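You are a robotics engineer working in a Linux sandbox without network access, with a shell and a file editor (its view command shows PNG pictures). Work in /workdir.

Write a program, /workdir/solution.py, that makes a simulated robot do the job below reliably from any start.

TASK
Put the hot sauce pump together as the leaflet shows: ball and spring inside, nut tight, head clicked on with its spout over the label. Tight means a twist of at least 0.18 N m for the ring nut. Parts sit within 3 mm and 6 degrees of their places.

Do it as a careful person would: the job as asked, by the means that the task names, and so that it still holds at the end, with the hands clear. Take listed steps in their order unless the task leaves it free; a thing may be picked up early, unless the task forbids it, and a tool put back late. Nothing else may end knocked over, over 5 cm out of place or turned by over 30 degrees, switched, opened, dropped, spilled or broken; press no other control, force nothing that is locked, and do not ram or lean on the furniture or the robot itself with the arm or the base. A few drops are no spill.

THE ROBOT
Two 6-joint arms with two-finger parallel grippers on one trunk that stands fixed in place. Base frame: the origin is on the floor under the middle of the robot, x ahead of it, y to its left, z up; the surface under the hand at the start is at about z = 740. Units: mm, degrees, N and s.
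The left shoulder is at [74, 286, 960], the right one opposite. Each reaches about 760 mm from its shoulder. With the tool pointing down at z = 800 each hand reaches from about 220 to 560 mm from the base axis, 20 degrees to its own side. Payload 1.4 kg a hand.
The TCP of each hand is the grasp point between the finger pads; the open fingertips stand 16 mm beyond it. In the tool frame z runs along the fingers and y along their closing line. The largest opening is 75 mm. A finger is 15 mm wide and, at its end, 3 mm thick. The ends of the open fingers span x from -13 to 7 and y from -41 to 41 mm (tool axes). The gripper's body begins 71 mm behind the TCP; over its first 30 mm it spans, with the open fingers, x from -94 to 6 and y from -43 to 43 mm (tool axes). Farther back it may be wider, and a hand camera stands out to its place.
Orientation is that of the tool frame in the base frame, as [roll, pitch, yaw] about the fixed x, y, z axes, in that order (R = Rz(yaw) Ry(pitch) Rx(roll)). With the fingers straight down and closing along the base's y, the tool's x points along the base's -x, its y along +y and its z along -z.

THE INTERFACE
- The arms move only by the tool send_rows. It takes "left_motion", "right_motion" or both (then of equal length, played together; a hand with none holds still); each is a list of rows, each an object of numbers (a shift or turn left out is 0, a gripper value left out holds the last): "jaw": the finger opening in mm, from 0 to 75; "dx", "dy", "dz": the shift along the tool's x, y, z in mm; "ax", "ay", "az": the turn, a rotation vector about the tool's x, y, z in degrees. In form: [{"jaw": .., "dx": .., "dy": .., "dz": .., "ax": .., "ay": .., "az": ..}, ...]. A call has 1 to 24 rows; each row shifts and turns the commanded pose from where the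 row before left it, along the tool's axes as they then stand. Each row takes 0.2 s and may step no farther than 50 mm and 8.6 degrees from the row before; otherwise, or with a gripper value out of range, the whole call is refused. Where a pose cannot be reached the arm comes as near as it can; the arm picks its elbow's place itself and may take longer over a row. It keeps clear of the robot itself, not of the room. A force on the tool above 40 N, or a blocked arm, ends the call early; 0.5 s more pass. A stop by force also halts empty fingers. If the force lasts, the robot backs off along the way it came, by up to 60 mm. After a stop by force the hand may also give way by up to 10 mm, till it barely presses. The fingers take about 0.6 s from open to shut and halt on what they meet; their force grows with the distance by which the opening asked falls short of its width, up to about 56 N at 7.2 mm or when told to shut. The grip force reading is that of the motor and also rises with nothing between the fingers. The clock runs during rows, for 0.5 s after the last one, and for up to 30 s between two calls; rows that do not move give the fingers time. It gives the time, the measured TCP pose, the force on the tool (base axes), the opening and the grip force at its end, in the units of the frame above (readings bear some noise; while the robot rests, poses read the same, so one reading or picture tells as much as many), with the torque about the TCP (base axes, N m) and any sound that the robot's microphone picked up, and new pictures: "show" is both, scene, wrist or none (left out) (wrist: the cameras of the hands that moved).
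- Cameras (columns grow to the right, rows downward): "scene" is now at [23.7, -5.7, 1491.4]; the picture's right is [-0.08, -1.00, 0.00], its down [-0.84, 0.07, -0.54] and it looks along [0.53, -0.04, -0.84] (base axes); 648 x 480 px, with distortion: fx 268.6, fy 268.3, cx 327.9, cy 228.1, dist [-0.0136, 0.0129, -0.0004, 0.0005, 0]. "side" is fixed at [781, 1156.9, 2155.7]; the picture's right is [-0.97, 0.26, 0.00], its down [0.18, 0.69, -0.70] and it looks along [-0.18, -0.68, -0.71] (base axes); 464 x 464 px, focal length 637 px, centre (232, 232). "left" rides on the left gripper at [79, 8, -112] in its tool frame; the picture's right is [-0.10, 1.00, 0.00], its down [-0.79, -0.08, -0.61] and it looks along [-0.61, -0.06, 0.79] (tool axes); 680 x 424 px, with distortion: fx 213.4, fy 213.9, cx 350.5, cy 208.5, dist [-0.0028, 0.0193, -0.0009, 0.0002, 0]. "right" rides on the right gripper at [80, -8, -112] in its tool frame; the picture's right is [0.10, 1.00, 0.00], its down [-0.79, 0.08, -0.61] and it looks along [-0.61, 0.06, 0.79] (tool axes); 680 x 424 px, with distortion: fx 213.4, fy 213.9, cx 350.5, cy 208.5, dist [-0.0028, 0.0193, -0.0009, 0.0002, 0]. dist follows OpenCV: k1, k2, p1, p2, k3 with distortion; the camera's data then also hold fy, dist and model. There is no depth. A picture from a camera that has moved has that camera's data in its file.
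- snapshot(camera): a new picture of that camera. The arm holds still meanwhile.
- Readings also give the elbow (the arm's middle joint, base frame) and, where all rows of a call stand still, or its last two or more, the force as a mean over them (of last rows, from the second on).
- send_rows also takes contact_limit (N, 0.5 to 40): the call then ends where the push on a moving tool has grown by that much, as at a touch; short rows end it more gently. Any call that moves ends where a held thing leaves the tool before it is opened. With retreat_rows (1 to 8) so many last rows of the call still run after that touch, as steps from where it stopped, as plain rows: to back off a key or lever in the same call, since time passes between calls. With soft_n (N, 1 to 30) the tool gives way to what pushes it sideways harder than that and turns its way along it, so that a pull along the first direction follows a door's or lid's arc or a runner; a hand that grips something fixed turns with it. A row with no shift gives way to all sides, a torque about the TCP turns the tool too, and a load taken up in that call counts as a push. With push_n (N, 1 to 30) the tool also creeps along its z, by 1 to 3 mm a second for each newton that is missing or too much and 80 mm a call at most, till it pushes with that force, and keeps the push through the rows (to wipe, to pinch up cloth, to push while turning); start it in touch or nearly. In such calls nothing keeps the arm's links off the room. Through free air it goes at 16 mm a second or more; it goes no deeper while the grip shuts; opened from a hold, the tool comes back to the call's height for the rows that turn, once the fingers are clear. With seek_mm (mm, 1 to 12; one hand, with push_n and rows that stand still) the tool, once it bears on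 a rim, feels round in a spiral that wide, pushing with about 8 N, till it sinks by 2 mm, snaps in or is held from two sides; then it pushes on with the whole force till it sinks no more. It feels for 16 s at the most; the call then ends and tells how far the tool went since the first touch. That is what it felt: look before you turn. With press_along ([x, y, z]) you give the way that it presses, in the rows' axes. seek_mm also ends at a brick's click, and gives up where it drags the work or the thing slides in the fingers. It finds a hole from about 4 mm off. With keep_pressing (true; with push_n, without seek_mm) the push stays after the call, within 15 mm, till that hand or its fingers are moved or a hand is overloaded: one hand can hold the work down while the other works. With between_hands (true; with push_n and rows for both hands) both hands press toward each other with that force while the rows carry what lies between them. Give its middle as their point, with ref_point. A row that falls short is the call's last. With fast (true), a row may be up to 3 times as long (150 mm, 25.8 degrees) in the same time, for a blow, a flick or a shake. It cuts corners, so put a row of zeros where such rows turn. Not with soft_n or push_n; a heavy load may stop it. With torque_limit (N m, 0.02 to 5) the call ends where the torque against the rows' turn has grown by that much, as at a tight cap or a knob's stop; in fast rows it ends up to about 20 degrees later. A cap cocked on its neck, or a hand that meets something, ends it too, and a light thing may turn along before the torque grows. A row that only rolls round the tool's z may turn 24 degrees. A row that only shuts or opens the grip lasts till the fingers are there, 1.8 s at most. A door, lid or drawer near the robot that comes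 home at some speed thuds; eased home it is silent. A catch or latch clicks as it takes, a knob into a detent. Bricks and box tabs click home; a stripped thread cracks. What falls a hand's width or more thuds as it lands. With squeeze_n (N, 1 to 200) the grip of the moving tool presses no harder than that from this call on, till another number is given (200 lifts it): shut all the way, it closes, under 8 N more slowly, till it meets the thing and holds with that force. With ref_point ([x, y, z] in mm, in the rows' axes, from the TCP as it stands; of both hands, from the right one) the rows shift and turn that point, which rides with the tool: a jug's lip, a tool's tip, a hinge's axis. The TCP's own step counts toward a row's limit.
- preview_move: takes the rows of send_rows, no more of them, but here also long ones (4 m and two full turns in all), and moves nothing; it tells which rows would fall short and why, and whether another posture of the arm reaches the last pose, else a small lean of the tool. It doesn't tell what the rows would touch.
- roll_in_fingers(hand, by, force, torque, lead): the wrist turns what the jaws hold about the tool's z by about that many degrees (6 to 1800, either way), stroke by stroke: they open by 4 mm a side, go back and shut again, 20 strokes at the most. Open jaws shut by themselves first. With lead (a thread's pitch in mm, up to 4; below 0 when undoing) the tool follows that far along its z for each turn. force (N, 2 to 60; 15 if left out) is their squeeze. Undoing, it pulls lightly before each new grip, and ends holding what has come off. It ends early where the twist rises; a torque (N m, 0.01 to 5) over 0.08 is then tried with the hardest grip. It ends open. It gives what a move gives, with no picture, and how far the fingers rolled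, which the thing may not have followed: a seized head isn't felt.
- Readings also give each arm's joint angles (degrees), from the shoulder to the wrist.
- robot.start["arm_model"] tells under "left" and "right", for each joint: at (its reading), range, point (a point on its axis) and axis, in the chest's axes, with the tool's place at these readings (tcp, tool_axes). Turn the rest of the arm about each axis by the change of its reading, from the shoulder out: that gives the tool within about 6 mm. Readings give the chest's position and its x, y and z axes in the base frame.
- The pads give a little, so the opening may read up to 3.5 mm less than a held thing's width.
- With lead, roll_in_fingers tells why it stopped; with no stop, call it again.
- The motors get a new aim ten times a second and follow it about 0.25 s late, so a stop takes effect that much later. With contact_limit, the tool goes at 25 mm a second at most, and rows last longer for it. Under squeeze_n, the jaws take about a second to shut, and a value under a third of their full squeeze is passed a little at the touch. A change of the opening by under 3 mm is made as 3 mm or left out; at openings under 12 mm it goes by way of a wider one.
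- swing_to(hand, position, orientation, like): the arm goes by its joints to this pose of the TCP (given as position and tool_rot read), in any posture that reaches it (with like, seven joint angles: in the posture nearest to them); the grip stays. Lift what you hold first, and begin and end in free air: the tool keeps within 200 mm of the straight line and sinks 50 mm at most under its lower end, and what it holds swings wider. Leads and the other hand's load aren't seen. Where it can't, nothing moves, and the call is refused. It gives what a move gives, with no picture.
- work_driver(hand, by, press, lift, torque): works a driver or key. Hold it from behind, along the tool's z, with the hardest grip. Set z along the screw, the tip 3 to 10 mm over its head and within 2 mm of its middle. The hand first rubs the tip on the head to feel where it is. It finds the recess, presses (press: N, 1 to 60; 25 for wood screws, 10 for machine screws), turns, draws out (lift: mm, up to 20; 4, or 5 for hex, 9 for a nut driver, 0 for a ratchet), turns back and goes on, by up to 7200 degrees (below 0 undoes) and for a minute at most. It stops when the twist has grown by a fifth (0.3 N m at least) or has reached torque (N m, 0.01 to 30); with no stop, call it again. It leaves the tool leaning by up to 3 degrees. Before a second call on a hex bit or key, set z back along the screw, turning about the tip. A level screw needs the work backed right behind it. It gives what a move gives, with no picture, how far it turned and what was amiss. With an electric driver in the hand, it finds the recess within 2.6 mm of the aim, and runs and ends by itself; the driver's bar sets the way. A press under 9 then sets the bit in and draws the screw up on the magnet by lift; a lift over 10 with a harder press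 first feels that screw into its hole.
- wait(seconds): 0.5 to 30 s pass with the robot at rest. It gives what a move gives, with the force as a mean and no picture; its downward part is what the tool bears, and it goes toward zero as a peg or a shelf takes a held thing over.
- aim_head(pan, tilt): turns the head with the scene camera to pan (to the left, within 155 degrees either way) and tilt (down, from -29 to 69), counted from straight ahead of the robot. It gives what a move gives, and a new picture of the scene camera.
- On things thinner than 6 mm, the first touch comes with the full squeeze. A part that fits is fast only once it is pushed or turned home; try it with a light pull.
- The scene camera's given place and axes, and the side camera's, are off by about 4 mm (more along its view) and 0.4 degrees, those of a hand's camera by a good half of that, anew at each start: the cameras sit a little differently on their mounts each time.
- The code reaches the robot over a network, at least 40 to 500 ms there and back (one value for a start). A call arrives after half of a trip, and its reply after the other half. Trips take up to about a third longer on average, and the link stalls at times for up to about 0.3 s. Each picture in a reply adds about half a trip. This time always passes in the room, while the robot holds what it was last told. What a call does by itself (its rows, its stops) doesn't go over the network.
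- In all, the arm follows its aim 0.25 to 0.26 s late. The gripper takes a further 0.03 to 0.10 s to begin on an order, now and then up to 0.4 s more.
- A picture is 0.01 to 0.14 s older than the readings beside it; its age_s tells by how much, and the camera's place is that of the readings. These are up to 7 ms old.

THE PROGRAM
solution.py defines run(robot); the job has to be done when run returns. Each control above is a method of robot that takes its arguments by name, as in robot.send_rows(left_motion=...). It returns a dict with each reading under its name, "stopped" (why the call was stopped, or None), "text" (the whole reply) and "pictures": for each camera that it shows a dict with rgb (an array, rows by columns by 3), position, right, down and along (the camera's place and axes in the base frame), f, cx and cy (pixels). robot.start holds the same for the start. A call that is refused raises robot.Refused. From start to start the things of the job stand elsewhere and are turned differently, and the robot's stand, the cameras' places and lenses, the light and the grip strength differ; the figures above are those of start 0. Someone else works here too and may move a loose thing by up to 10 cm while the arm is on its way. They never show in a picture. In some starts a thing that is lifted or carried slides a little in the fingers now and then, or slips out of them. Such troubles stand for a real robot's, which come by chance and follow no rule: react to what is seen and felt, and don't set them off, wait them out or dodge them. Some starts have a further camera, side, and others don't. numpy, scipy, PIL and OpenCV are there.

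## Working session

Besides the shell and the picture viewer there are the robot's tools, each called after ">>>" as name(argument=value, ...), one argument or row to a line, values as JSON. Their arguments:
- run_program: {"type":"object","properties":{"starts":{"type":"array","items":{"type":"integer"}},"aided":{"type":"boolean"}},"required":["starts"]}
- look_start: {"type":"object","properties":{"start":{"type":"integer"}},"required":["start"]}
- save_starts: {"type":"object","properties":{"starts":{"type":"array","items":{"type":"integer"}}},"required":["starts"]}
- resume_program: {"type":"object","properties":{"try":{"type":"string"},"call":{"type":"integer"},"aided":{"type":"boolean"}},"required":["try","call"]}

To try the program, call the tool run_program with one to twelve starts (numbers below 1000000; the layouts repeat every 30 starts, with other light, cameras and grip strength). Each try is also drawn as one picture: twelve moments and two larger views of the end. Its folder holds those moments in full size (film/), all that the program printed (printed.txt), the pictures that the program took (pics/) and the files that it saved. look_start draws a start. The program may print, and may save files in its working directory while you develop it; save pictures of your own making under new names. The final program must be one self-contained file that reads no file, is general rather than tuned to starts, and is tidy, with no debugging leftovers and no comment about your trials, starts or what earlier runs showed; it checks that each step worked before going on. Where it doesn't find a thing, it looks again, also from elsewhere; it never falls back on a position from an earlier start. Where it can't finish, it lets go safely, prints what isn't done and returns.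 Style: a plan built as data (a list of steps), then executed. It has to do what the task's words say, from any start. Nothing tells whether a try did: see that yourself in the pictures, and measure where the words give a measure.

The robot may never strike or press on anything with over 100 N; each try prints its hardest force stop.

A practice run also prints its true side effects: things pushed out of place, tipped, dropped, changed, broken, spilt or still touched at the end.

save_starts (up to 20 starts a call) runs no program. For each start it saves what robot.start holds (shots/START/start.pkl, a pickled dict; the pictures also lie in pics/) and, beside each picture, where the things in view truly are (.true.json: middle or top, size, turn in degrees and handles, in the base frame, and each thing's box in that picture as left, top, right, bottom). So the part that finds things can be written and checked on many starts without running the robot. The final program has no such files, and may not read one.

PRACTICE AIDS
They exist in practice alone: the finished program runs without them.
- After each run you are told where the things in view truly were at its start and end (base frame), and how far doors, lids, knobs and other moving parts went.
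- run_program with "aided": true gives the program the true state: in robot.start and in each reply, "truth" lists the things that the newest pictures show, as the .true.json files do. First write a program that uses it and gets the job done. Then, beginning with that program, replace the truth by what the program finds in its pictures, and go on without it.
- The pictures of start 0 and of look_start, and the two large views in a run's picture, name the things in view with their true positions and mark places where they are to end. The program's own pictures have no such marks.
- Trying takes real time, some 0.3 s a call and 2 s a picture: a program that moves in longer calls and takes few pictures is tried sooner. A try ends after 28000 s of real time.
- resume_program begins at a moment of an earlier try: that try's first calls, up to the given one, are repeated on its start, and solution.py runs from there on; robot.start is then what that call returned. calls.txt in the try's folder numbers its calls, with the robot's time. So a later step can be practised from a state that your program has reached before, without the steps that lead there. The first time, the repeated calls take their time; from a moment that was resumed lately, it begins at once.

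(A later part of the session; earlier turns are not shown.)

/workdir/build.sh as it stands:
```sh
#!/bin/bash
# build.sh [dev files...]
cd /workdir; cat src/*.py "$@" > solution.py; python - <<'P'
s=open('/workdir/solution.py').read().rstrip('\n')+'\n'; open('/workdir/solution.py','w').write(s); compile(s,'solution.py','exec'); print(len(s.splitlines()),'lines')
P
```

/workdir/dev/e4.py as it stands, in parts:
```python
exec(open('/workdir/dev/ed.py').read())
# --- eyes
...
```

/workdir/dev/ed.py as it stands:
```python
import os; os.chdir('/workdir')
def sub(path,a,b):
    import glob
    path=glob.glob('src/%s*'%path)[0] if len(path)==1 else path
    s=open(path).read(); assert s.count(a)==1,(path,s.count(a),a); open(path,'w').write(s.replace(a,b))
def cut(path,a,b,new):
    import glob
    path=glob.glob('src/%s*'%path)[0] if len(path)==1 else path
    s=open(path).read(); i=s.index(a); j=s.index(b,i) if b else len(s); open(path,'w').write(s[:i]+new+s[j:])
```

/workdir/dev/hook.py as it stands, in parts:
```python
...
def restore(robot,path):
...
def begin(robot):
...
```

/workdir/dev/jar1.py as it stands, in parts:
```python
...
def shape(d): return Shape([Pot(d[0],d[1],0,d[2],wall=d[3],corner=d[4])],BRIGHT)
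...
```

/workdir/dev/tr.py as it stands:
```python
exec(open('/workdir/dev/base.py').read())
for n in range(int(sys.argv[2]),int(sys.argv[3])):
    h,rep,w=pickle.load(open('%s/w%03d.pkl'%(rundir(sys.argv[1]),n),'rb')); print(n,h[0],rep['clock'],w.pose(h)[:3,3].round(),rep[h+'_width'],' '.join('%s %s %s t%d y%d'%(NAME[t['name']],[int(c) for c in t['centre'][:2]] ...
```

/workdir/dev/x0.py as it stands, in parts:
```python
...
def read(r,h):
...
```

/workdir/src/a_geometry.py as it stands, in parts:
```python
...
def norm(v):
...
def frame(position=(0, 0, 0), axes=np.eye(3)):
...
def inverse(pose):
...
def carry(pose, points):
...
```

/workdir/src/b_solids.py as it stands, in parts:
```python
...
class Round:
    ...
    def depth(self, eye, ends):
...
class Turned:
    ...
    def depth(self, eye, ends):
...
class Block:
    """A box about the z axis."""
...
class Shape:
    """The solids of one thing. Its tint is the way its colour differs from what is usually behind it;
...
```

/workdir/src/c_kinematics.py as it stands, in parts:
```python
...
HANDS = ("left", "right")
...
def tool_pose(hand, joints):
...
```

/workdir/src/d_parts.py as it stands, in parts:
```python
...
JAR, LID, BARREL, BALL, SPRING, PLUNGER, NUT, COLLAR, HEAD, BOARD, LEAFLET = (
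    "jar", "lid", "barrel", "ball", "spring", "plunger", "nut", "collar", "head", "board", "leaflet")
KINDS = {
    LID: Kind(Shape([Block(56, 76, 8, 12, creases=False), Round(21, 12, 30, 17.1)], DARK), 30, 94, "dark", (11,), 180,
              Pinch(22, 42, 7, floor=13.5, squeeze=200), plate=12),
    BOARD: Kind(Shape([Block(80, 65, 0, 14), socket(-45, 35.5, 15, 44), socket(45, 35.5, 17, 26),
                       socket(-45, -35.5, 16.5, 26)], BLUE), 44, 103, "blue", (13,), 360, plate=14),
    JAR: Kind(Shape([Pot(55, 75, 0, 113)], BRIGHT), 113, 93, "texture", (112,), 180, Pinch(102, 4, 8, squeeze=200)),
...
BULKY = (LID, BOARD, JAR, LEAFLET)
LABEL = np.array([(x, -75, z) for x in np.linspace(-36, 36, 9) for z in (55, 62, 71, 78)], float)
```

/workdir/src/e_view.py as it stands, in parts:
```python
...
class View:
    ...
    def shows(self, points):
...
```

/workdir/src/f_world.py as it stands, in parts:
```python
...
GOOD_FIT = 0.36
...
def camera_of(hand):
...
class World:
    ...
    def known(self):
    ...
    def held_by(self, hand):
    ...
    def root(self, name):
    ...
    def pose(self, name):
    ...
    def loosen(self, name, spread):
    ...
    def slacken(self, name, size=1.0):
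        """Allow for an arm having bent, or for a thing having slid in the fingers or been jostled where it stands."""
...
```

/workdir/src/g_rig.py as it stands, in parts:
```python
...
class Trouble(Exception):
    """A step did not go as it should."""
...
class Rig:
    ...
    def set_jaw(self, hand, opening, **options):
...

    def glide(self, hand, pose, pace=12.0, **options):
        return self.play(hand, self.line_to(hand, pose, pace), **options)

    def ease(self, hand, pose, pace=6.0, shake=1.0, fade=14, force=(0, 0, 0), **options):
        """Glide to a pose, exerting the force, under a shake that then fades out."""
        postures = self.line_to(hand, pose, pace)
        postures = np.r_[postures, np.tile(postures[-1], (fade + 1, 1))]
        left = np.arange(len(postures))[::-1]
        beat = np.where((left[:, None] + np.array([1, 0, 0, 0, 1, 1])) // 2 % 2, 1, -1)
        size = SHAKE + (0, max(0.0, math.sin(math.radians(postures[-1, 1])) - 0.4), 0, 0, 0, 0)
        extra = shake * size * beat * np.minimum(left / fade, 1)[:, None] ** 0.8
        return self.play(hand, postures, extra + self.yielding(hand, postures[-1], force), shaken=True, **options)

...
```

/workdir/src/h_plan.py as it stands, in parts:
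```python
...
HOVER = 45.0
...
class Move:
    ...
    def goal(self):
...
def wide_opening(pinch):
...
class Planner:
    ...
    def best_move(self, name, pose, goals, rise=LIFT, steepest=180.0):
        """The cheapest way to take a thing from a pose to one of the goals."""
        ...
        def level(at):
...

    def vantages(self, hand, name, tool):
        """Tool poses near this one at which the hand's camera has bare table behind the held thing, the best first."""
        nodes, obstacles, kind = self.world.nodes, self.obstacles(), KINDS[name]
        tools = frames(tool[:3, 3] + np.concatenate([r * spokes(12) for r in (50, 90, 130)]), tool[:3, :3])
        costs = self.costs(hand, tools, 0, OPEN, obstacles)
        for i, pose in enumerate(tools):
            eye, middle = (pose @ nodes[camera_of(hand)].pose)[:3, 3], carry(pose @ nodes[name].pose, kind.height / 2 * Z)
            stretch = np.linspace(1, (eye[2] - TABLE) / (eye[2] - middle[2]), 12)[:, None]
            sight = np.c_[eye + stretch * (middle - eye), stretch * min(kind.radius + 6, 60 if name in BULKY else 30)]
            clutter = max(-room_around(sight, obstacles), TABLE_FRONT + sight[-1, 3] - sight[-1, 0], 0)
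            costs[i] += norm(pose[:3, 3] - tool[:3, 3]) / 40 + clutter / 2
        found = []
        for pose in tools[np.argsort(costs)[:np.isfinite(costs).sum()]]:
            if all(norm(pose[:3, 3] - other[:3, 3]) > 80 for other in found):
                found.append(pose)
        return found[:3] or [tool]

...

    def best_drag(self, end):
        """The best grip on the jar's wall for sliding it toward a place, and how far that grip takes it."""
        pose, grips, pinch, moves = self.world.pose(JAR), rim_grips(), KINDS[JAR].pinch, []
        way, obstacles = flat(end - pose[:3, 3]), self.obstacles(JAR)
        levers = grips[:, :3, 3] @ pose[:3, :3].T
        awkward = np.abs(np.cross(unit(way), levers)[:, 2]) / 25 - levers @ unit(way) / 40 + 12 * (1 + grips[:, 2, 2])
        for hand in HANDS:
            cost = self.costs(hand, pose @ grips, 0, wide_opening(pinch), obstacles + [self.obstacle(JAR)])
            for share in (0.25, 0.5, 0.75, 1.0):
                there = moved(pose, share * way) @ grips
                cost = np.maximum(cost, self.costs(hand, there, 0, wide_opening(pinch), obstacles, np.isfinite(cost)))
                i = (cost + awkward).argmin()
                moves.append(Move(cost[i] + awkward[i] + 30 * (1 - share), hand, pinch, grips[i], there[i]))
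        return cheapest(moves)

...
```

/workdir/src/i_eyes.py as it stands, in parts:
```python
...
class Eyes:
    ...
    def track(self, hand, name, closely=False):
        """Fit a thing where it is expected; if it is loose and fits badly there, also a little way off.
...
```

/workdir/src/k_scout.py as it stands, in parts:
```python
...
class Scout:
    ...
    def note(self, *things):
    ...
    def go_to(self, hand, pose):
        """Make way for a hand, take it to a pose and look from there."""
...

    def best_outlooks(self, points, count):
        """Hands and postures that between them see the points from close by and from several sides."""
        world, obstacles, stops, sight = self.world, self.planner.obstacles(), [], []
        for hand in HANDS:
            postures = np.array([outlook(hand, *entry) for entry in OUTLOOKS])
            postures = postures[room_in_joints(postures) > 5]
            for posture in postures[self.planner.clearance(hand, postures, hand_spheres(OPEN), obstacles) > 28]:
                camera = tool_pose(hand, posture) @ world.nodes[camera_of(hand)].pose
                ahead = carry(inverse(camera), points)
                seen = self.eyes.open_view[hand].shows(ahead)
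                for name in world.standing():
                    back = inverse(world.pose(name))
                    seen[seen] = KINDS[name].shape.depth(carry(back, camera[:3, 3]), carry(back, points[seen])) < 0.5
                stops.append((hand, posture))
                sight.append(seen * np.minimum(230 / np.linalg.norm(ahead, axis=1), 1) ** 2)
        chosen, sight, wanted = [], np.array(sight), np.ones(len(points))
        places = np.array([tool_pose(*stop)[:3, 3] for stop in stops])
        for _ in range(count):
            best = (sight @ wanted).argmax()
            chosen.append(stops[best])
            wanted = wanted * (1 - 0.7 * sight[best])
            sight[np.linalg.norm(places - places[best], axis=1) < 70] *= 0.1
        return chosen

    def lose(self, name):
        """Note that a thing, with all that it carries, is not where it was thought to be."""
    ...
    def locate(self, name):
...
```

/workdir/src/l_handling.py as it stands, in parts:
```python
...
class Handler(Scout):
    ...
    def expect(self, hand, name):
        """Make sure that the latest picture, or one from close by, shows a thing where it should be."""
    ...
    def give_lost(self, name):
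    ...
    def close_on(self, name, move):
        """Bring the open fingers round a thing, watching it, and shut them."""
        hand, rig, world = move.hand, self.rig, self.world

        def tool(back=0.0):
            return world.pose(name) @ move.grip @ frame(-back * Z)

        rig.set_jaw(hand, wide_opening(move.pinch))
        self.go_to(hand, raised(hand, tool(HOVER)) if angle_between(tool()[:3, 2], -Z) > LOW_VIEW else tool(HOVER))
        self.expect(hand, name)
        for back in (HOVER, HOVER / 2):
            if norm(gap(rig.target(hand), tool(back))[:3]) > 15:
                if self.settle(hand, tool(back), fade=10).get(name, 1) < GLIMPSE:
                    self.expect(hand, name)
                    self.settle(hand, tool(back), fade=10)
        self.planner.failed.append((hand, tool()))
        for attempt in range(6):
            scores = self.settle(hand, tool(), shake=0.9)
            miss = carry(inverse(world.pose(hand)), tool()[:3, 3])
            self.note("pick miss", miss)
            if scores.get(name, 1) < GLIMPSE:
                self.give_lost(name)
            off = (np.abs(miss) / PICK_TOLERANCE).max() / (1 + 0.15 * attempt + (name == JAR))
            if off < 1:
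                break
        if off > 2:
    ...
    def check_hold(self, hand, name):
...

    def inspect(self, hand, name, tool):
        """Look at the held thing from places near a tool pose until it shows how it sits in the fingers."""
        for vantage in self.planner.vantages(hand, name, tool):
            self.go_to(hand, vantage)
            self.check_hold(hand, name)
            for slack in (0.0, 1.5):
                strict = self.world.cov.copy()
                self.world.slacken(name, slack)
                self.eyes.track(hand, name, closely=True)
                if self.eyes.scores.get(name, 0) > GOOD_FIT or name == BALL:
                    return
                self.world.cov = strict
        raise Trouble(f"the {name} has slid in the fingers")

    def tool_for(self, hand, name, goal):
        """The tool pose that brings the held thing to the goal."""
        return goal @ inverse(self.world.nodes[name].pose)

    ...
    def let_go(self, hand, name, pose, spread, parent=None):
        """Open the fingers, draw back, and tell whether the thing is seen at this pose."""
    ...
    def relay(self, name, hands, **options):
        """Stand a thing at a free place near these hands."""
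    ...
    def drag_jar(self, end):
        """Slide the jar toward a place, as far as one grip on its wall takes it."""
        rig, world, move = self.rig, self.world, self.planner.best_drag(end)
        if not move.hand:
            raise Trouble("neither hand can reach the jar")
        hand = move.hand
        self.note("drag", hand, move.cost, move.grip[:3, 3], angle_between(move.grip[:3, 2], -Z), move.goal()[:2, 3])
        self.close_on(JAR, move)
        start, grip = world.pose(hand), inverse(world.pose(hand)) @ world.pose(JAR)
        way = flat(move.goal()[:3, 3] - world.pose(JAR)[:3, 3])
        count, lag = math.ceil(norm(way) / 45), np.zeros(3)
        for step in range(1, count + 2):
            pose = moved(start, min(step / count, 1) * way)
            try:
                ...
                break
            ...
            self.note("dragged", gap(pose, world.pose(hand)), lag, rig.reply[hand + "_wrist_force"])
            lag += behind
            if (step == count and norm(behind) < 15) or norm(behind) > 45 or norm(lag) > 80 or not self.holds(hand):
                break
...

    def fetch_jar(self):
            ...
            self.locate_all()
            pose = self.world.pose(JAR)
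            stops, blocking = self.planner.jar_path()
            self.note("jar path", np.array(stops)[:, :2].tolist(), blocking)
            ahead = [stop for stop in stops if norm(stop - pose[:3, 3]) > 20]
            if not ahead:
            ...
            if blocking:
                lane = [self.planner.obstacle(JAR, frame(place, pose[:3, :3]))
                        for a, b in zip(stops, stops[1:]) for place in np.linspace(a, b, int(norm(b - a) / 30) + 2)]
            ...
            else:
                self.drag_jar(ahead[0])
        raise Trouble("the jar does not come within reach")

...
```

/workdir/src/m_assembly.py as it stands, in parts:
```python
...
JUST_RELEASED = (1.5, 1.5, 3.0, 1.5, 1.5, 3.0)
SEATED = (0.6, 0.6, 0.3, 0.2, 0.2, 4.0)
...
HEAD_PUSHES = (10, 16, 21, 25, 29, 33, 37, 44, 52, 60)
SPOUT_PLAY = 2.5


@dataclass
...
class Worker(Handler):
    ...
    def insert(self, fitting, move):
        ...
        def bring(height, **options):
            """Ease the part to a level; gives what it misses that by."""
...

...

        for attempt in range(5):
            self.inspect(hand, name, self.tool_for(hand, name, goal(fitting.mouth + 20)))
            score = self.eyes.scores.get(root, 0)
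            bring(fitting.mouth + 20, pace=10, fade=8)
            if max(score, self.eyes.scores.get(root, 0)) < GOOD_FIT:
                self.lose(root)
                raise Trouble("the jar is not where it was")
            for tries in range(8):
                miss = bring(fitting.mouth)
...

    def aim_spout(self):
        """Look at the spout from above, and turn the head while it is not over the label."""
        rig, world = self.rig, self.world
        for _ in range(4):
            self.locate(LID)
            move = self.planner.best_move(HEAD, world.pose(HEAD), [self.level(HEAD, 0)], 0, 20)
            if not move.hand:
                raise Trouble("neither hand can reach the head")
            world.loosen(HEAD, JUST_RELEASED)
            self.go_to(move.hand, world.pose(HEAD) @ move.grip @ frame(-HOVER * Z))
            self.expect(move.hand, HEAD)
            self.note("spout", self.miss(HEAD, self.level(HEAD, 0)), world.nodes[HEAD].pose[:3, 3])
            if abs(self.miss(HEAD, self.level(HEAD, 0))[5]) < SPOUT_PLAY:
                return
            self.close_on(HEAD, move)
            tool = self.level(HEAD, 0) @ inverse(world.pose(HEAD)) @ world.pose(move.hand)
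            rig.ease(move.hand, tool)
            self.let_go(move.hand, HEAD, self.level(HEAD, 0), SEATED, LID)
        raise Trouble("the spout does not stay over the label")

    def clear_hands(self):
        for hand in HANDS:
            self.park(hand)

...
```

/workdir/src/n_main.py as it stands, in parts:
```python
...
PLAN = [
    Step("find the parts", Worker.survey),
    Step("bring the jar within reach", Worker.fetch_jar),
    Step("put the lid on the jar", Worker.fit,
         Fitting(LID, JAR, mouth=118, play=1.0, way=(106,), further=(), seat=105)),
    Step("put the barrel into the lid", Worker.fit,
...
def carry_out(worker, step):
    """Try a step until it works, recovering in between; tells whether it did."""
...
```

```bash
cd /workdir; cat dev/ht.py; ls runs | tail -20; for s in 89 69 54 44 38 50; do python dev/ht.py 029:$s | tail -4; grep spout runs/029_start$s/out.txt; done; cat dev/sm.sh dev/lg.sh
```

```text
# ht.py run:start... : head and plunger truth over the last pictures
exec(open('/workdir/dev/base.py').read())
for run in sys.argv[1:]:
    N=len(glob.glob(rundir(run)+'/w*.pkl')); print(run)
    for n in range(N-7,N+1):
        h,rep,w=pickle.load(open('%s/w%03d.pkl'%(rundir(run),n),'rb')); tr={NAME.get(t['name']):t for t in rep.get('truth',[])}
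        print('  ',n,h[0],'held' if w.held_by(h) else '    ',' | '.join('%s %s %s yaw %s tilt %s'%(k,tr[k]['centre'][:2],tr[k]['foot_top_z'],tr[k]['yaw'],tr[k]['tilt']) for k in (HEAD,PLUNGER,LID) if k in tr))
026_start42
027_start38
027_start39
027_start41
027_start44
027_start46
027_start48
027_start50
027_start54
027_start55
027_start59
027_start62
027_start67
028_start42
029_start38
029_start44
029_start50
029_start54
029_start69
029_start89
   344 l held head [303.0, 29.0] [929.0, 961.0] yaw 5.0 tilt 2 | plunger [300.0, 72.0] [845.0, 926.0] yaw -75.0 tilt 0 | lid [300.0, 72.0] [845.0, 875.0] yaw 4.0 tilt 0
   345 l held head [303.0, 28.0] [920.0, 952.0] yaw 5.0 tilt 2 | plunger [300.0, 71.0] [845.0, 926.0] yaw -78.0 tilt 1 | lid [300.0, 72.0] [845.0, 875.0] yaw 4.0 tilt 0
   346 l      head [304.0, 29.0] [910.0, 942.0] yaw 5.0 tilt 1 | plunger [300.0, 72.0] [845.0, 926.0] yaw -77.0 tilt 0 | lid [300.0, 72.0] [845.0, 875.0] yaw 4.0 tilt 0
   347 l      head [304.0, 29.0] [910.0, 942.0] yaw 5.0 tilt 1 | plunger [300.0, 72.0] [845.0, 926.0] yaw -77.0 tilt 0 | lid [300.0, 72.0] [845.0, 875.0] yaw 4.0 tilt 0
===== turn the spout over the label
  [740 2076s] spout [-0.04  0.47  0.    0.92  0.08  0.44] [ 1.09 -0.17 66.82]
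   194 l held head [268.0, -30.0] [901.0, 951.0] yaw -101.0 tilt 10 | plunger [310.0, -38.0] [845.0, 927.0] yaw 77.0 tilt 2 | lid [308.0, -39.0] [845.0, 875.0] yaw 79.0 tilt 0
   195 l held head [265.0, -32.0] [905.0, 950.0] yaw -100.0 tilt 8 | plunger [308.0, -39.0] [845.0, 927.0] yaw 77.0 tilt 1 | lid [308.0, -39.0] [845.0, 875.0] yaw 79.0 tilt 0
   196 l      head [267.0, -28.0] [911.0, 945.0] yaw -102.0 tilt 3 | plunger [308.0, -38.0] [845.0, 926.0] yaw 77.0 tilt 0 | lid [308.0, -39.0] [845.0, 875.0] yaw 79.0 tilt 0
   197 r      head [267.0, -28.0] [911.0, 945.0] yaw -102.0 tilt 3 | plunger [308.0, -38.0] [845.0, 926.0] yaw 77.0 tilt 0 | lid [308.0, -39.0] [845.0, 875.0] yaw 79.0 tilt 0
===== turn the spout over the label
  [413 1354s] spout [-1.06 -1.27  0.   -2.53  2.07 -1.38] [-0.6  -1.77 65.91]
   258 l held head [301.0, 19.0] [927.0, 959.0] yaw -19.0 tilt 1 | plunger [316.0, 59.0] [845.0, 926.0] yaw 88.0 tilt 0 | lid [316.0, 59.0] [845.0, 875.0] yaw 162.0 tilt 0
   259 l held head [302.0, 19.0] [920.0, 952.0] yaw -19.0 tilt 2 | plunger [316.0, 59.0] [845.0, 926.0] yaw 88.0 tilt 0 | lid [316.0, 59.0] [845.0, 875.0] yaw 162.0 tilt 0
   260 l      head [302.0, 19.0] [910.0, 942.0] yaw -19.0 tilt 2 | plunger [316.0, 60.0] [845.0, 926.0] yaw 88.0 tilt 0 | lid [316.0, 59.0] [845.0, 875.0] yaw 162.0 tilt 0
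   261 r      head [302.0, 19.0] [910.0, 942.0] yaw -19.0 tilt 2 | plunger [316.0, 60.0] [845.0, 926.0] yaw 88.0 tilt 0 | lid [316.0, 59.0] [845.0, 875.0] yaw 162.0 tilt 0
===== turn the spout over the label
  [540 1795s] spout [ 0.22 -0.38  0.   -0.76 -0.44 -0.6 ] [ 0.45 -0.12 66.98]
   251 l held head [267.0, -63.0] [930.0, 961.0] yaw -95.0 tilt 1 | plunger [312.0, -68.0] [845.0, 926.0] yaw 56.0 tilt 0 | lid [312.0, -68.0] [845.0, 875.0] yaw -93.0 tilt 0
   252 l held head [269.0, -63.0] [919.0, 953.0] yaw -95.0 tilt 2 | plunger [312.0, -68.0] [845.0, 926.0] yaw 56.0 tilt 0 | lid [312.0, -68.0] [845.0, 875.0] yaw -93.0 tilt 0
   253 l      head [267.0, -63.0] [906.0, 943.0] yaw -95.0 tilt 4 | plunger [311.0, -67.0] [845.0, 927.0] yaw 56.0 tilt 3 | lid [312.0, -68.0] [845.0, 875.0] yaw -93.0 tilt 0
   254 r      head [267.0, -63.0] [906.0, 943.0] yaw -95.0 tilt 4 | plunger [311.0, -67.0] [845.0, 927.0] yaw 56.0 tilt 3 | lid [312.0, -68.0] [845.0, 875.0] yaw -93.0 tilt 0
===== turn the spout over the label
  [482 1634s] spout [ 0.6  -2.01  0.   -3.96 -1.22 -1.26] [-0.4  -1.76 66.54]
   185 l held head [258.0, -62.0] [927.0, 959.0] yaw -92.0 tilt 1 | plunger [301.0, -65.0] [845.0, 926.0] yaw -162.0 tilt 0 | lid [302.0, -65.0] [845.0, 875.0] yaw -93.0 tilt 0
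   186 l held head [259.0, -63.0] [920.0, 952.0] yaw -92.0 tilt 2 | plunger [302.0, -65.0] [845.0, 926.0] yaw -163.0 tilt 0 | lid [302.0, -65.0] [845.0, 875.0] yaw -93.0 tilt 0
   187 l      head [259.0, -63.0] [910.0, 942.0] yaw -92.0 tilt 1 | plunger [302.0, -65.0] [845.0, 926.0] yaw -163.0 tilt 0 | lid [302.0, -65.0] [845.0, 875.0] yaw -93.0 tilt 0
   188 r      head [259.0, -63.0] [910.0, 942.0] yaw -92.0 tilt 1 | plunger [302.0, -65.0] [845.0, 926.0] yaw -163.0 tilt 0 | lid [302.0, -65.0] [845.0, 875.0] yaw -93.0 tilt 0
===== turn the spout over the label
  [372 1305s] spout [-0.34 -0.62  0.   -1.22  0.68  0.91] [-0.04  0.11 66.58]
   182 l held head [352.0, 0.0] [930.0, 960.0] yaw 43.0 tilt 0 | plunger [324.0, 32.0] [845.0, 926.0] yaw 71.0 tilt 0 | lid [324.0, 32.0] [845.0, 875.0] yaw -136.0 tilt 0
   183 l held head [353.0, 1.0] [922.0, 951.0] yaw 43.0 tilt 1 | plunger [324.0, 32.0] [845.0, 926.0] yaw 71.0 tilt 0 | lid [324.0, 32.0] [845.0, 875.0] yaw -136.0 tilt 0
   184 l      head [353.0, 2.0] [912.0, 941.0] yaw 43.0 tilt 0 | plunger [324.0, 33.0] [845.0, 926.0] yaw 71.0 tilt 0 | lid [324.0, 32.0] [845.0, 875.0] yaw -136.0 tilt 0
   185 l      head [353.0, 2.0] [912.0, 941.0] yaw 43.0 tilt 0 | plunger [324.0, 33.0] [845.0, 926.0] yaw 71.0 tilt 0 | lid [324.0, 32.0] [845.0, 875.0] yaw -136.0 tilt 0
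===== turn the spout over the label
  [384 1405s] spout [-0.11 -0.35  0.   -0.69  0.22 -0.43] [ 0.24  0.71 67.85]
# sm.sh run [starts] : one-screen summary
for d in /workdir/runs/$1_start${2:-*}; do echo "### $d"; grep -E 'TROUBLE|Traceback|Error|Not done|together|slipped|SOUND|inside|confirm|spout \[|STOPPED send' $d/out.txt | sed -E 's/  +/ /g; s/\[ /[/g; s/([0-9]\.[0-9][0-9])[0-9]+/\1/g' | cut -c1-${W:-170}; done
# lg.sh run start [from-regex] [to-regex]
f=$(ls -d /workdir/runs/$1_start$2)/out.txt
sed -n "/${3:-.}/,/${4:-ZZZZ}/p" $f | sed -E 's/  +/ /g; s/\[ /[/g' | grep -v '^CKPT' | cut -c1-${W:-200}
```

```bash
cd /workdir; W=220 bash dev/lg.sh 029 69 'click the head' 'ZZZ'; python dev/tr.py 029:69 186 196 head plunger; grep CKPT runs/029_start44/out.txt runs/029_start69/out.txt | tail -30
```

```text
===== click the head on
 [354 1170s] relay head left 44.05192051675614 [370. 180.] 20.0
 pic 170 l head 0.86
 pic 171 l head 0.83
 pic 172 l head 0.75
 [362 1195s] pick miss [-2.18 0.93 -0.28]
 pic 173 l head 0.78
 [363 1199s] pick miss [-0.25 0.45 -0.83]
 [365 1202s] grip 36.9 51.9
 pic 174 l head 0.78
 after pick head [613, 143] z[771, 802] yaw78.0 tilt1
 pic 175 l lid 0.61 head 0.86
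 pic 176 l lid 0.79 head 0.81
 pic 177 l head 0.82
 [371 1219s] set down [-0.4 0.39 0.71 0.06 0.01 0.02]
 pic 178 l lid 0.49 head 0.87
 after set_down head [396, 172] z[740, 769] yaw62.0 tilt0
 [374 1225s] fit head left 24.405545963557486 10.000000000000002
 pic 179 l head 0.85
 pic 180 l head 0.77
 pic 181 l head 0.76
 [380 1240s] pick miss [-0.74 -1.06 -2.76]
 pic 182 l head 0.77
 [381 1244s] pick miss [0.24 -0.51 -0.73]
 [383 1247s] grip 36.9 51.6
 pic 183 l head 0.88
 after pick head [394, 171] z[773, 802] yaw61.0 tilt0
 pic 184 l lid 0.77 head 0.58
 pic 185 l lid 0.84 head 0.59
 [389 1265s] brought 106 [-2.45 -0.89 -1.53 0.03 0.54 -0.46]
 pic 186 l lid 0.85 head 0.55
 [390 1270s] brought 86 [-1.78 0.16 -1.06 0.42 0.1 -0.38]
 pic 187 l lid 0.85 head 0.53
 [391 1274s] brought 86 [-1.63 -0.17 -2.26 0.47 0.13 -0.42]
 pic 188 l lid 0.85 head 0.55
 [392 1278s] brought 86 [-1.48 0.62 -1.88 0.4 0.25 -0.26]
 shifted head 0.56->0.64 [-0.02 -0.94 3.07 5. 1.51 -0.38]
 pic 189 l lid 0.84 head 0.64
 [393 1282s] brought 86 [0.88 -1.2 -0.7 0.92 -5.91 1.07]
 pic 190 l lid 0.84 head 0.63
 [394 1286s] brought 86 [-1.35 1.23 1.16 0.17 6.19 -1.43]
 pic 191 l lid 0.84 head 0.58
 [395 1291s] brought 86 [-0.48 -1.01 -0.16 -0.04 0.15 -0.08]
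 pic 192 l lid 0.85 head 0.54
 [396 1295s] brought 86 [-0.27 0.13 -1.11 0.17 0.05 -0.06]
 pic 193 l lid 0.85 head 0.57
 [397 1299s] brought 73 [2.76 -1.06 7.56 -0.7 -1.12 -0.17]
 pic 194 l lid 0.84 head 0.61
 shifted head 0.54->0.64 [-0.3 -2.03 7.2 11.1 2.01 -0.98]
 pic 195 l lid 0.85 head 0.64
 [401 1323s] brought 73 [2.17 -0.62 2.03 1.43 -11.63 2.38]
 [402 1326s] pressed 10 [-1.7, 2.7, 8.5] 
 SOUND ['heard: snap']
 [403 1328s] pressed 16 [0.2, 2.4, 14.2] snap
 pic 196 l lid 0.78 head 0.72
 TRUTH head [267, -28] z[911, 945] yaw-102.0 tilt3 | jar [308, -39] z[740, 853] yaw-101.0 tilt0 | plunger [308, -38] z[845, 926] yaw77.0 tilt0 cpu 6
===== turn the spout over the label
 pic 197 r lid 0.72 head 0.87
 [413 1354s] spout [-1.06 -1.27 0. -2.53 2.07 -1.38] [-0.6 -1.77 65.91]
 TRUTH head [267, -28] z[911, 945] yaw-102.0 tilt3 | jar [308, -39] z[740, 853] yaw-101.0 tilt0 | plunger [308, -38] z[845, 926] yaw77.0 tilt0 cpu 0
===== take the hands away
 TRUTH lid [308, -39] z[845, 875] yaw79.0 tilt0
 | board [470, -330] z[740, 784] yaw-90.0 tilt0
 | jar [308, -39] z[740, 853] yaw-101.0 tilt0
 | leaflet [719, -160] z[740, 1005] yaw-88.0 tilt0
 | nut [308, -39] z[861, 882] yaw-104.0 tilt0
 | head [267, -28] z[911, 945] yaw-102.0 tilt3
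 | collar [308, -38] z[882, 896] yaw47.0 tilt0
 | barrel [308, -38] z[774, 878] yaw49.0 tilt0
 | plunger [308, -38] z[845, 926] yaw77.0 tilt0
 | spring [308, -37] z[805, 845] yaw-99.0 tilt0
 | ball [307, -38] z[782, 804] yaw73.0 tilt77 cpu 0
The pump is together.
186 l 1269.7 [311. -48. 956.] 36.9 plunger [307, -39] [845, 926] t0 y77 head [263, -30] [914, 959] t7 y-100
187 l 1273.7 [310. -48. 954.] 36.9 plunger [307, -39] [845, 926] t0 y77 head [263, -31] [913, 958] t7 y-100
188 l 1277.7 [311. -47. 955.] 36.9 plunger [307, -39] [845, 926] t0 y77 head [263, -30] [913, 958] t7 y-100
189 l 1281.7 [311. -49. 956.] 36.9 plunger [307, -39] [845, 926] t0 y77 head [264, -32] [914, 960] t8 y-100
190 l 1286.5 [312. -48. 958.] 36.9 plunger [307, -39] [845, 926] t0 y77 head [264, -29] [925, 959] t2 y-101
191 l 1291.3 [310. -49. 956.] 36.9 plunger [307, -39] [845, 926] t0 y75 head [264, -32] [913, 959] t8 y-100
192 l 1295.4 [311. -47. 955.] 36.9 plunger [307, -39] [845, 926] t0 y75 head [264, -31] [912, 958] t8 y-100
193 l 1299.4 [313. -48. 951.] 36.9 plunger [309, -39] [845, 927] t3 y75 head [267, -32] [906, 954] t9 y-100
194 l 1318.8 [313. -47. 947.] 36.9 plunger [310, -38] [845, 927] t2 y77 head [268, -30] [901, 951] t10 y-101
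195 l 1322.9 [311. -49. 947.] 36.9 plunger [308, -39] [845, 927] t1 y77 head [265, -32] [905, 950] t8 y-100
runs/029_start44/out.txt:CKPT 0 call 30
runs/029_start44/out.txt:CKPT 1 call 46
runs/029_start44/out.txt:CKPT 2 call 68
runs/029_start44/out.txt:CKPT 3 call 95
runs/029_start44/out.txt:CKPT 4 call 116
runs/029_start44/out.txt:CKPT 5 call 299
runs/029_start44/out.txt:CKPT 6 call 324
runs/029_start44/out.txt:CKPT 7 call 371
runs/029_start44/out.txt:CKPT 8 call 424
runs/029_start44/out.txt:CKPT 9 call 450
runs/029_start44/out.txt:CKPT 10 call 477
runs/029_start44/out.txt:CKPT 11 call 482
runs/029_start44/out.txt:CKPT 12 call 484
runs/029_start69/out.txt:CKPT 0 call 26
runs/029_start69/out.txt:CKPT 1 call 129
runs/029_start69/out.txt:CKPT 2 call 166
runs/029_start69/out.txt:CKPT 3 call 193
runs/029_start69/out.txt:CKPT 4 call 214
runs/029_start69/out.txt:CKPT 5 call 237
runs/029_start69/out.txt:CKPT 6 call 259
runs/029_start69/out.txt:CKPT 7 call 282
runs/029_start69/out.txt:CKPT 8 call 333
runs/029_start69/out.txt:CKPT 9 call 354
runs/029_start69/out.txt:CKPT 10 call 407
runs/029_start69/out.txt:CKPT 11 call 413
runs/029_start69/out.txt:CKPT 12 call 415
```

```bash
cd /workdir; cat dev/ov.py | head -40; python dev/ov.py 029:69 2 0.7 - 183 184 189 190; python dev/tr.py 029:69 182 186 head; cat dev/ih.py; cat dev/base.py
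```

```text
import sys,cv2,numpy as np,glob
# ov.py run cols scale crop n...
run='/workdir/runs/%s_start%s'%tuple(sys.argv[1].split(':')); cols=int(sys.argv[2]); sc=float(sys.argv[3]); crop=sys.argv[4]; ims=[]
crop={'-':'0,0,1360,848','c':'330,230,1030,800','z':'480,300,880,700'}.get(crop,crop); x0,y0,x1,y1=map(int,crop.split(','))
for n in sys.argv[5:]:
    i=cv2.resize(cv2.imread('%s/o%03d.jpg'%(run,int(n)))[y0:y1,x0:x1],None,fx=sc,fy=sc,interpolation=cv2.INTER_AREA); cv2.putText(i,n,(3,16),0,.6,(0,255,255),2); ims.append(i)
while len(ims)%cols: ims.append(np.zeros_like(ims[0]))
cv2.imwrite('/workdir/v/a.png',np.vstack([np.hstack(ims[i:i+cols]) for i in range(0,len(ims),cols)]))
182 l 1244.3 [368. 181. 768.] 63.8 head [396, 172] [740, 769] t0 y62
183 l 1250.5 [367. 181. 802.] 36.9 head [394, 171] [773, 802] t0 y61
184 l 1261.2 [326.  -0. 977.] 36.9 head [273, 19] [949, 978] t0 y-102
185 l 1265.1 [311. -48. 976.] 36.9 head [262, -31] [934, 978] t7 y-101
# ih.py run:start... : error of the held part's foot against the lid, in the hand's heading frame (forward, left, up)
exec(open('/workdir/dev/base.py').read())
for run in sys.argv[1:]:
    N=len(glob.glob(rundir(run)+'/w*.pkl')); P=[pickle.load(open('%s/w%03d.pkl'%(rundir(run),n),'rb')) for n in range(1,N+1)]; out={}
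    for n in range(len(P)-1):
        h,rep,w=P[n]; w2=P[n+1][2]; name=w.held_by(h)
        if not name or name==LID or w2.held_by(h)!=name or w.nodes[JAR].parent!=LID: continue
        tr={NAME.get(t['name']):t for t in rep.get('truth',[])}
        if name not in tr or LID not in tr: continue
        if norm(flat(w.pose(name)[:3,3]-w.pose(LID)[:3,3]))>6: continue
        e=Eyes.__new__(Eyes); e.rig=Rig.__new__(Rig); e.rig.reply=rep; e.world=w; e.finger_fits=dict.fromkeys(HANDS,9); e.open_view={}; e.ignored={LEAFLET,JAR,BALL,NUT,PLUNGER,SPRING,COLLAR}-{name}
        so=sys.stdout; sys.stdout=open(os.devnull,'w'); _study(e,h,name if name in INSIDE else None); sys.stdout=so
        k=KINDS[name]; c=carry(w.pose(name),k.height/2*Z+(-42.5*Y if name==HEAD else 0))-w.pose(LID)[:3,3]
        t=np.r_[np.array(tr[name]['centre'][:2])-tr[LID]['centre'][:2],np.mean(tr[name]['foot_top_z'])-845]
        f=-unit(flat(w.pose(h)[:3,0])); R=np.array([f,np.cross(Z,f),Z]); ax=R@w.pose(name)[:3,2]
        if os.environ.get('V')==name: print(n+1,c.round(1),t,tr[name]['tilt'],e.scores,w.nodes[name].pose[:3,3].round(1))
        out.setdefault(name,[]).append(np.r_[R@(c-t),np.degrees(ax[:2]),tr[name]['tilt'],angle_between(w.pose(h)[:3,2],-Z)])
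    for name,v in out.items(): v=np.array(v); print(run,name,len(v),'err',v[:,:3].mean(0).round(1),'sd',v[:,:3].std(0).round(1),'est lean',v[:,3:5].mean(0).round(1),'true tilt',v[:,5].mean().round(1),'tool',v[:,6].mean().round())
import sys,glob,pickle,time,os
sys.path.insert(0,'/workdir/dev')
_ns=globals()
for _f in sorted(glob.glob('/workdir/src/*.py'))+['/workdir/dev/hook.py']: exec(compile(open(_f).read(),_f,'exec'),_ns)
from plot import grid,plot
def rundir(r): return '/workdir/runs/%s_start%s'%tuple(r.split(':'))
def shot(r,n):
    h,rep,w=pickle.load(open('%s/w%03d.pkl'%(rundir(r),n),'rb')); v=View(rep['pictures'][h])
    v.cover([carry(inverse(w.nodes[camera_of(h)].pose),x) for x in gripper_hulls(rep[h+'_width'])]); return h,rep,w,v
def draw(v,fit,size=250,g=.7,text=None,dots=True):
    if fit.edges is None: return np.zeros((size,size,3),np.uint8)
    u=fit.edges.pixels; c=(u.min(0)+u.max(0))/2; h=(u.max(0)-u.min(0)).max()/2+8; k=size/2/h
    M=np.array([[-k,0,size/2+k*c[0]],[0,-k,size/2+k*c[1]]]); im=cv2.warpAffine((255*(v.colour[:,:,::-1]/255.)**g).astype(np.uint8),M,(size,size),flags=cv2.INTER_CUBIC)
    for p in u@M[:,:2].T+M[:,2] if dots else []: cv2.circle(im,tuple((p*8).astype(int)),7,(0,255,0),-1,cv2.LINE_AA,3)
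    cv2.putText(im,text or '%.2f'%fit.score,(3,14),0,.5,(0,255,255)); return im
def survey_of(s):
    f=sorted(glob.glob('/workdir/runs/*_start%d/survey.pkl'%s))[0]; log,fr,tr=pickle.load(open(f,'rb')); return log,tr
```

View /workdir/v/a.png

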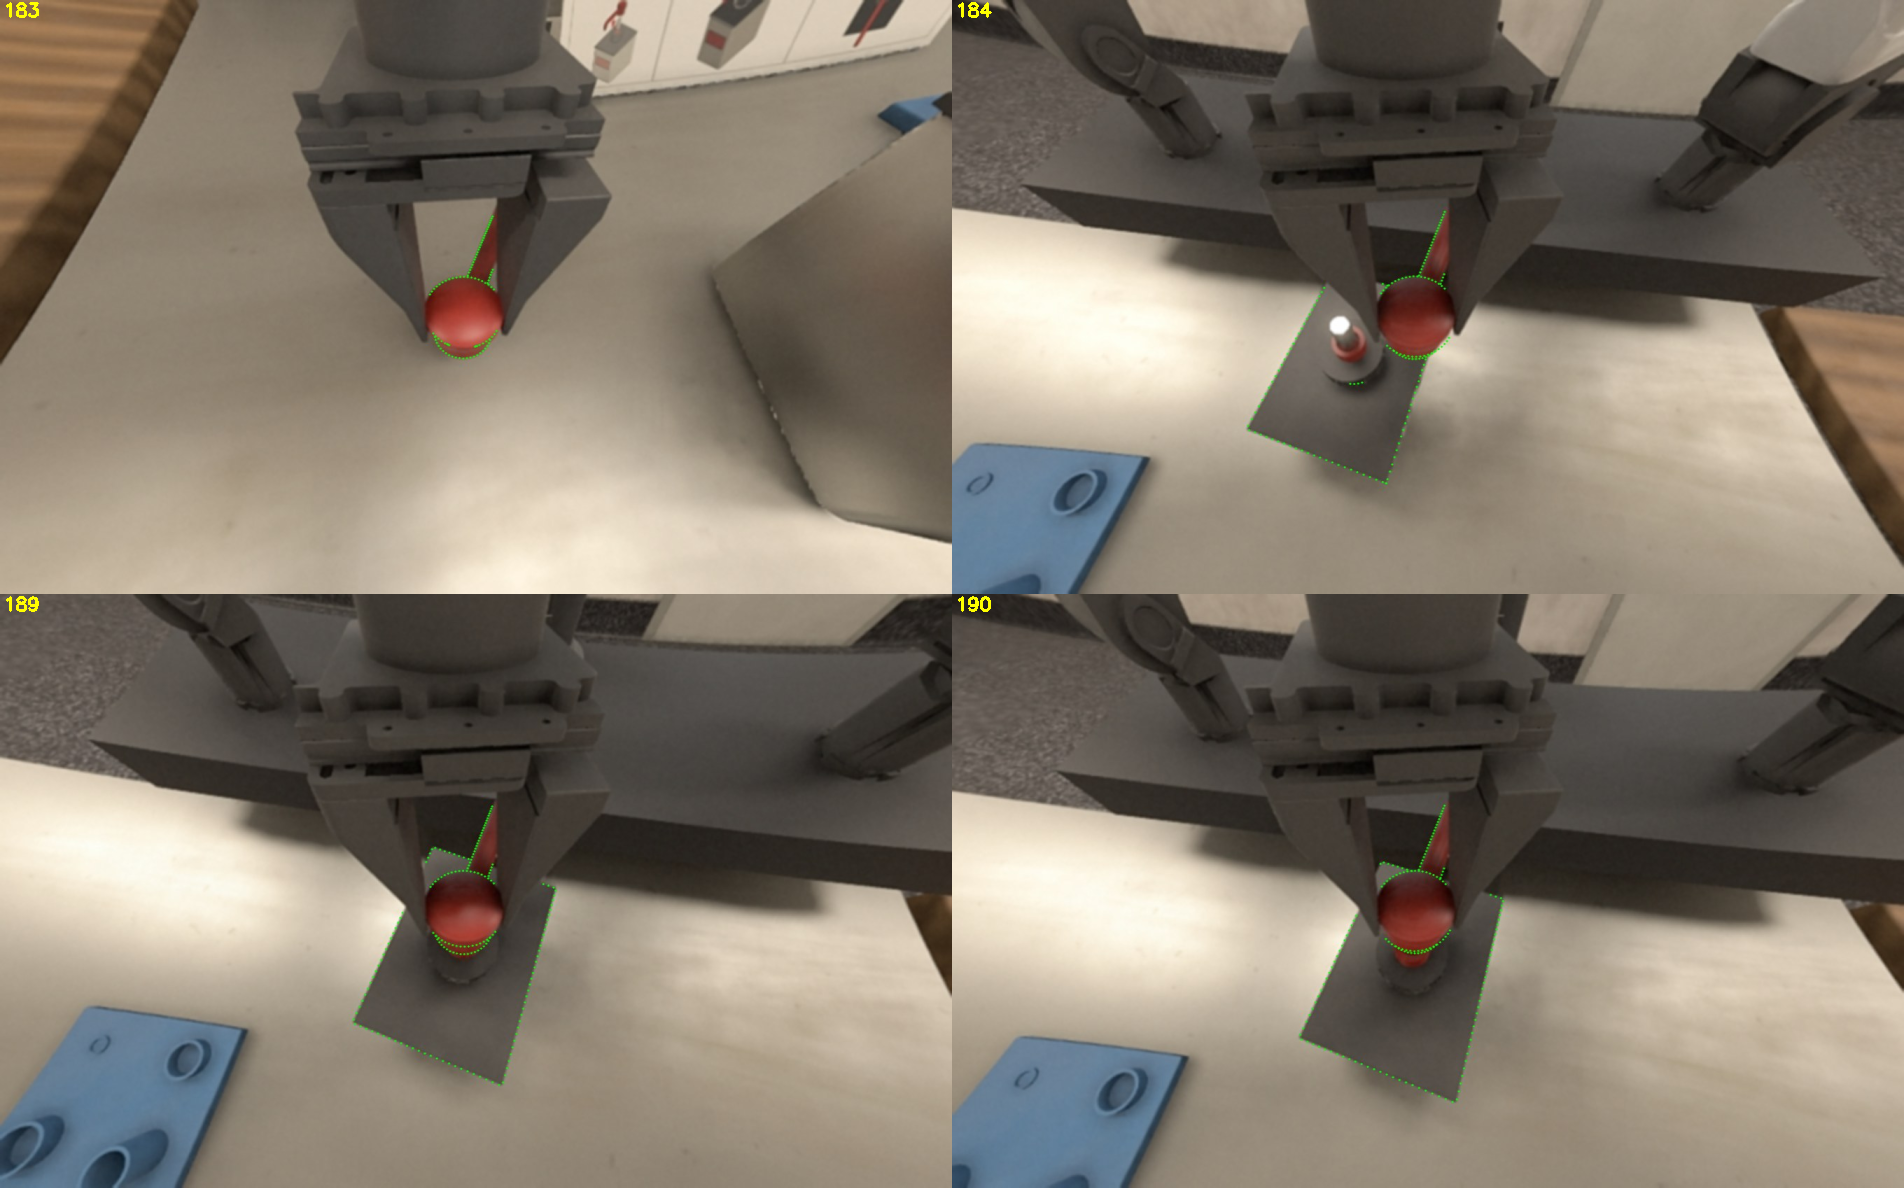

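```bash
cd /workdir; cat > /tmp/e.py <<'P'
exec(open('/workdir/dev/ed.py').read())
# 1 straighten the head
sub('m','SPOUT_PLAY = 2.5\n','SPOUT_PLAY = 2.5\nHEAD_LEANS = (2.8, 3.3, math.inf, math.inf)     # how far the head may lean at each look\n')
cut('m','    def aim_spout(self):','    def clear_hands','''    def aim_spout(self):
        """Look at the head from above, and set it straight while it leans or its spout is not over the label."""
        rig, world = self.rig, self.world
        for lean in HEAD_LEANS:
            self.locate(LID)
            move = self.planner.best_move(HEAD, world.pose(HEAD), [self.level(HEAD, 0)], 0, 20)
            if not move.hand:
                raise Trouble("neither hand can reach the head")
            world.loosen(HEAD, JUST_RELEASED)
            self.go_to(move.hand, world.pose(HEAD) @ move.grip @ frame(-HOVER * Z))
            self.expect(move.hand, HEAD)
            height = world.nodes[HEAD].pose[2, 3]
            miss = self.miss(HEAD, self.level(LID, height))
            self.note("spout", miss, height)
            if abs(miss[5]) < SPOUT_PLAY and norm(miss[3:5]) < lean:
                return
            self.close_on(HEAD, move)
            rig.ease(move.hand, self.level(LID, height) @ inverse(world.pose(HEAD)) @ world.pose(move.hand))
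            self.let_go(move.hand, HEAD, self.level(LID, height), SEATED, LID)
        raise Trouble("the spout does not stay over the label")

''')
# 2 visibility
sub('k','''    def best_outlooks(self, points, count):''','''    def visible(self, hand, tool, points):
        """Which of the points a hand's camera would show from a tool pose."""
        world = self.world
        camera = tool @ world.nodes[camera_of(hand)].pose
        seen = self.eyes.open_view[hand].shows(carry(inverse(camera), points))
        for name in world.known():
            back = inverse(tool @ world.nodes[name].pose if name == world.held_by(hand) else world.pose(name))
            seen[seen] = KINDS[name].shape.depth(carry(back, camera[:3, 3]), carry(back, points[seen])) < 0.5
        return seen

    def best_outlooks(self, points, count):''')
cut('k','                camera = tool_pose(hand, posture) @ world.nodes','        chosen, sight, wanted','''                tool = tool_pose(hand, posture)
                distances = np.linalg.norm(points - carry(tool, world.nodes[camera_of(hand)].pose[:3, 3]), axis=1)
                stops.append((hand, posture))
                sight.append(self.visible(hand, tool, points) * np.minimum(230 / distances, 1) ** 2)
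''')
sub('h','''    def vantages(self, hand, name, tool):
        """Tool poses near this one at which the hand's camera has bare table behind the held thing, the best first."""''','''    def vantages(self, hand, name, tool, drawback):
        """Tool poses near this one at which the hand's camera has bare table behind the held thing, the best first;
        drawback gives a further cost of a pose."""''')
sub('h','''/ 40 + clutter / 2
''','''/ 40 + clutter / 2 + drawback(pose)
''')
sub('d','''LABEL = np''','''RIM = np.array([(x, y, 119) for x in np.linspace(-55, 55, 5) for y in np.linspace(-75, 75, 7) if abs(x) > 50 or abs(y) > 70])
LABEL = np''')
cut('l','    def inspect(self','    def tool_for','''    def shows_held(self, hand, name):
        """Tell whether the latest picture shows how the held thing sits in the fingers."""
        for slack in (0.0, 1.5):
            strict = self.world.cov.copy()
            self.world.slacken(name, slack)
            self.eyes.track(hand, name, closely=True)
            if self.eyes.scores.get(name, 0) > GOOD_FIT or name == BALL:
                return True
            self.world.cov = strict
        return False

    def inspect(self, hand, name, tool):
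        """Look at the held thing from places near a tool pose; tells whether the jar was seen too."""
        rim, held_seen, jar_seen = carry(self.world.pose(JAR), RIM), False, False

        def jar_hidden(pose):
            return 60 * max(0.45 - self.visible(hand, pose, rim).mean(), 0)

        for vantage in self.planner.vantages(hand, name, tool, jar_hidden):
            jar_seen |= self.go_to(hand, vantage).get(self.world.root(JAR), 0) > GOOD_FIT
            self.check_hold(hand, name)
            held_seen = held_seen or self.shows_held(hand, name)
            if held_seen and jar_seen:
                break
        if not held_seen:
            raise Trouble(f"the {name} has slid in the fingers")
        return jar_seen

''')
sub('m','''            self.inspect(hand, name, self.tool_for(hand, name, goal(fitting.mouth + 20)))
            score = self.eyes.scores.get(root, 0)
            bring(fitting.mouth + 20, pace=10, fade=8)
            if max(score, self.eyes.scores.get(root, 0)) < GOOD_FIT:
                self.lose(root)
                raise Trouble("the jar is not where it was")
''','''            jar_seen = self.inspect(hand, name, self.tool_for(hand, name, goal(fitting.mouth + 20)))
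            bring(fitting.mouth + 20, pace=10, fade=8)
            if not jar_seen and self.eyes.scores.get(root, 0) < GOOD_FIT:
                self.give_lost(root)
''')
# 3 lane
sub('h','''    def best_drag(self, end):''','''    def lane(self, stops):
        """Obstacles that keep the jar's way free, and some room round its last stop."""
        axes, pot = self.world.pose(JAR)[:3, :3], KINDS[JAR].shape.solids[0]
        places = [(place, 6) for a, b in zip(stops, stops[1:]) for place in np.linspace(a, b, int(norm(b - a) / 30) + 2)]
        return [(Shape([Block(pot.half_x + room, pot.half_y + room, 0, pot.high)]), frame(place, axes), math.inf)
                for place, room in places + [(stops[-1], 30)]]

    def best_drag(self, end):''')
cut('l','''                lane = [self.planner''','''            else:
                self.drag_jar''','''                self.relay(blocking[0], HANDS, reserved=self.planner.lane(stops))
''')
sub('l','''            pose = self.world.pose(JAR)
            stops, blocking''','''            stops, blocking''')
sub('l','''norm(stop - pose[:3, 3]) > 20]''','''norm(stop - self.world.pose(JAR)[:3, 3]) > 20]''')
sub('l','''            lag += behind
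''','''            lag = np.clip(lag + behind, (-90, -90, -10), (90, 90, 10))
''')
# 4
sub('l','''        self.planner.failed.append((hand, tool()))
''','')
sub('l','''        rig.set_jaw(hand, wide_opening(move.pinch))
        self.go_to(''','''        self.planner.failed.append((hand, tool()))
        rig.set_jaw(hand, wide_opening(move.pinch))
        self.go_to(''')
cut('g','    def glide(','    def ease(','')
sub('g','"""Glide to a pose, exerting','"""Go straight to a pose, exerting')
P
python /tmp/e.py; grep -n "glide" src/*; cat > dev/d2.py <<'P'
def run(robot):
    robot=begin(robot)
    try:
        w=restore(robot,'/workdir/runs/029_start44/ck_10.pkl')
        for step in PLAN[11:]: carry_out(w,step)
    except Exception: traceback.print_exc(file=sys.stdout)
P
./build.sh dev/hook.py dev/d2.py; sed -n 476,479p runs/029_start44/calls.txt | cut -c1-150
```

```text
2548 lines
476 1616.1 s send_rows
477 1619.6 s send_rows
478 1625.4 s send_rows
479 1626.3 s swing_to
```

>>> resume_program(
  try="029_start44",
  call=477,
  aided=true,
)

```text
start 44: the program ran to its end; ended at 1673 s after 22 calls; force stops 0; side effects: none; picture: runs/030_start44/film.png
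truly, at the start (base frame, mm): steel sauce jar middle [472.0, -49.0, 796.0], turned -92.0 degrees; pump lid middle [345.0, 133.0, 755.0], turned -38.0 degrees; pump barrel middle [555.0, -391.0, 792.0], turned 29.0 degrees; valve ball middle [390.0, -399.0, 747.0], turned 135.0 degrees; pump spring middle [452.0, -353.0, 751.0], turned -5.0 degrees; pump plunger middle [380.0, -180.0, 780.0], turned 8.0 degrees; portion collar middle [386.0, 307.0, 747.0], turned -43.0 degrees; ring nut middle [610.0, -35.0, 750.0], turned 21.0 degrees; spout head middle [558.0, 275.0, 754.0], turned 8.0 degrees; drying board middle [473.0, -239.0, 762.0], turned -88.0 degrees
truly, at the end (base frame, mm): steel sauce jar middle [312.0, -68.0, 796.0], turned -93.0 degrees; pump lid middle [312.0, -68.0, 860.0], turned -93.0 degrees; portion collar middle [311.0, -68.0, 889.0], turned -93.0 degrees; ring nut middle [312.0, -68.0, 871.0], turned 4.0 degrees; spout head middle [267.0, -64.0, 925.0], turned -94.0 degrees; drying board middle [473.0, -239.0, 762.0], turned -88.0 degrees
```

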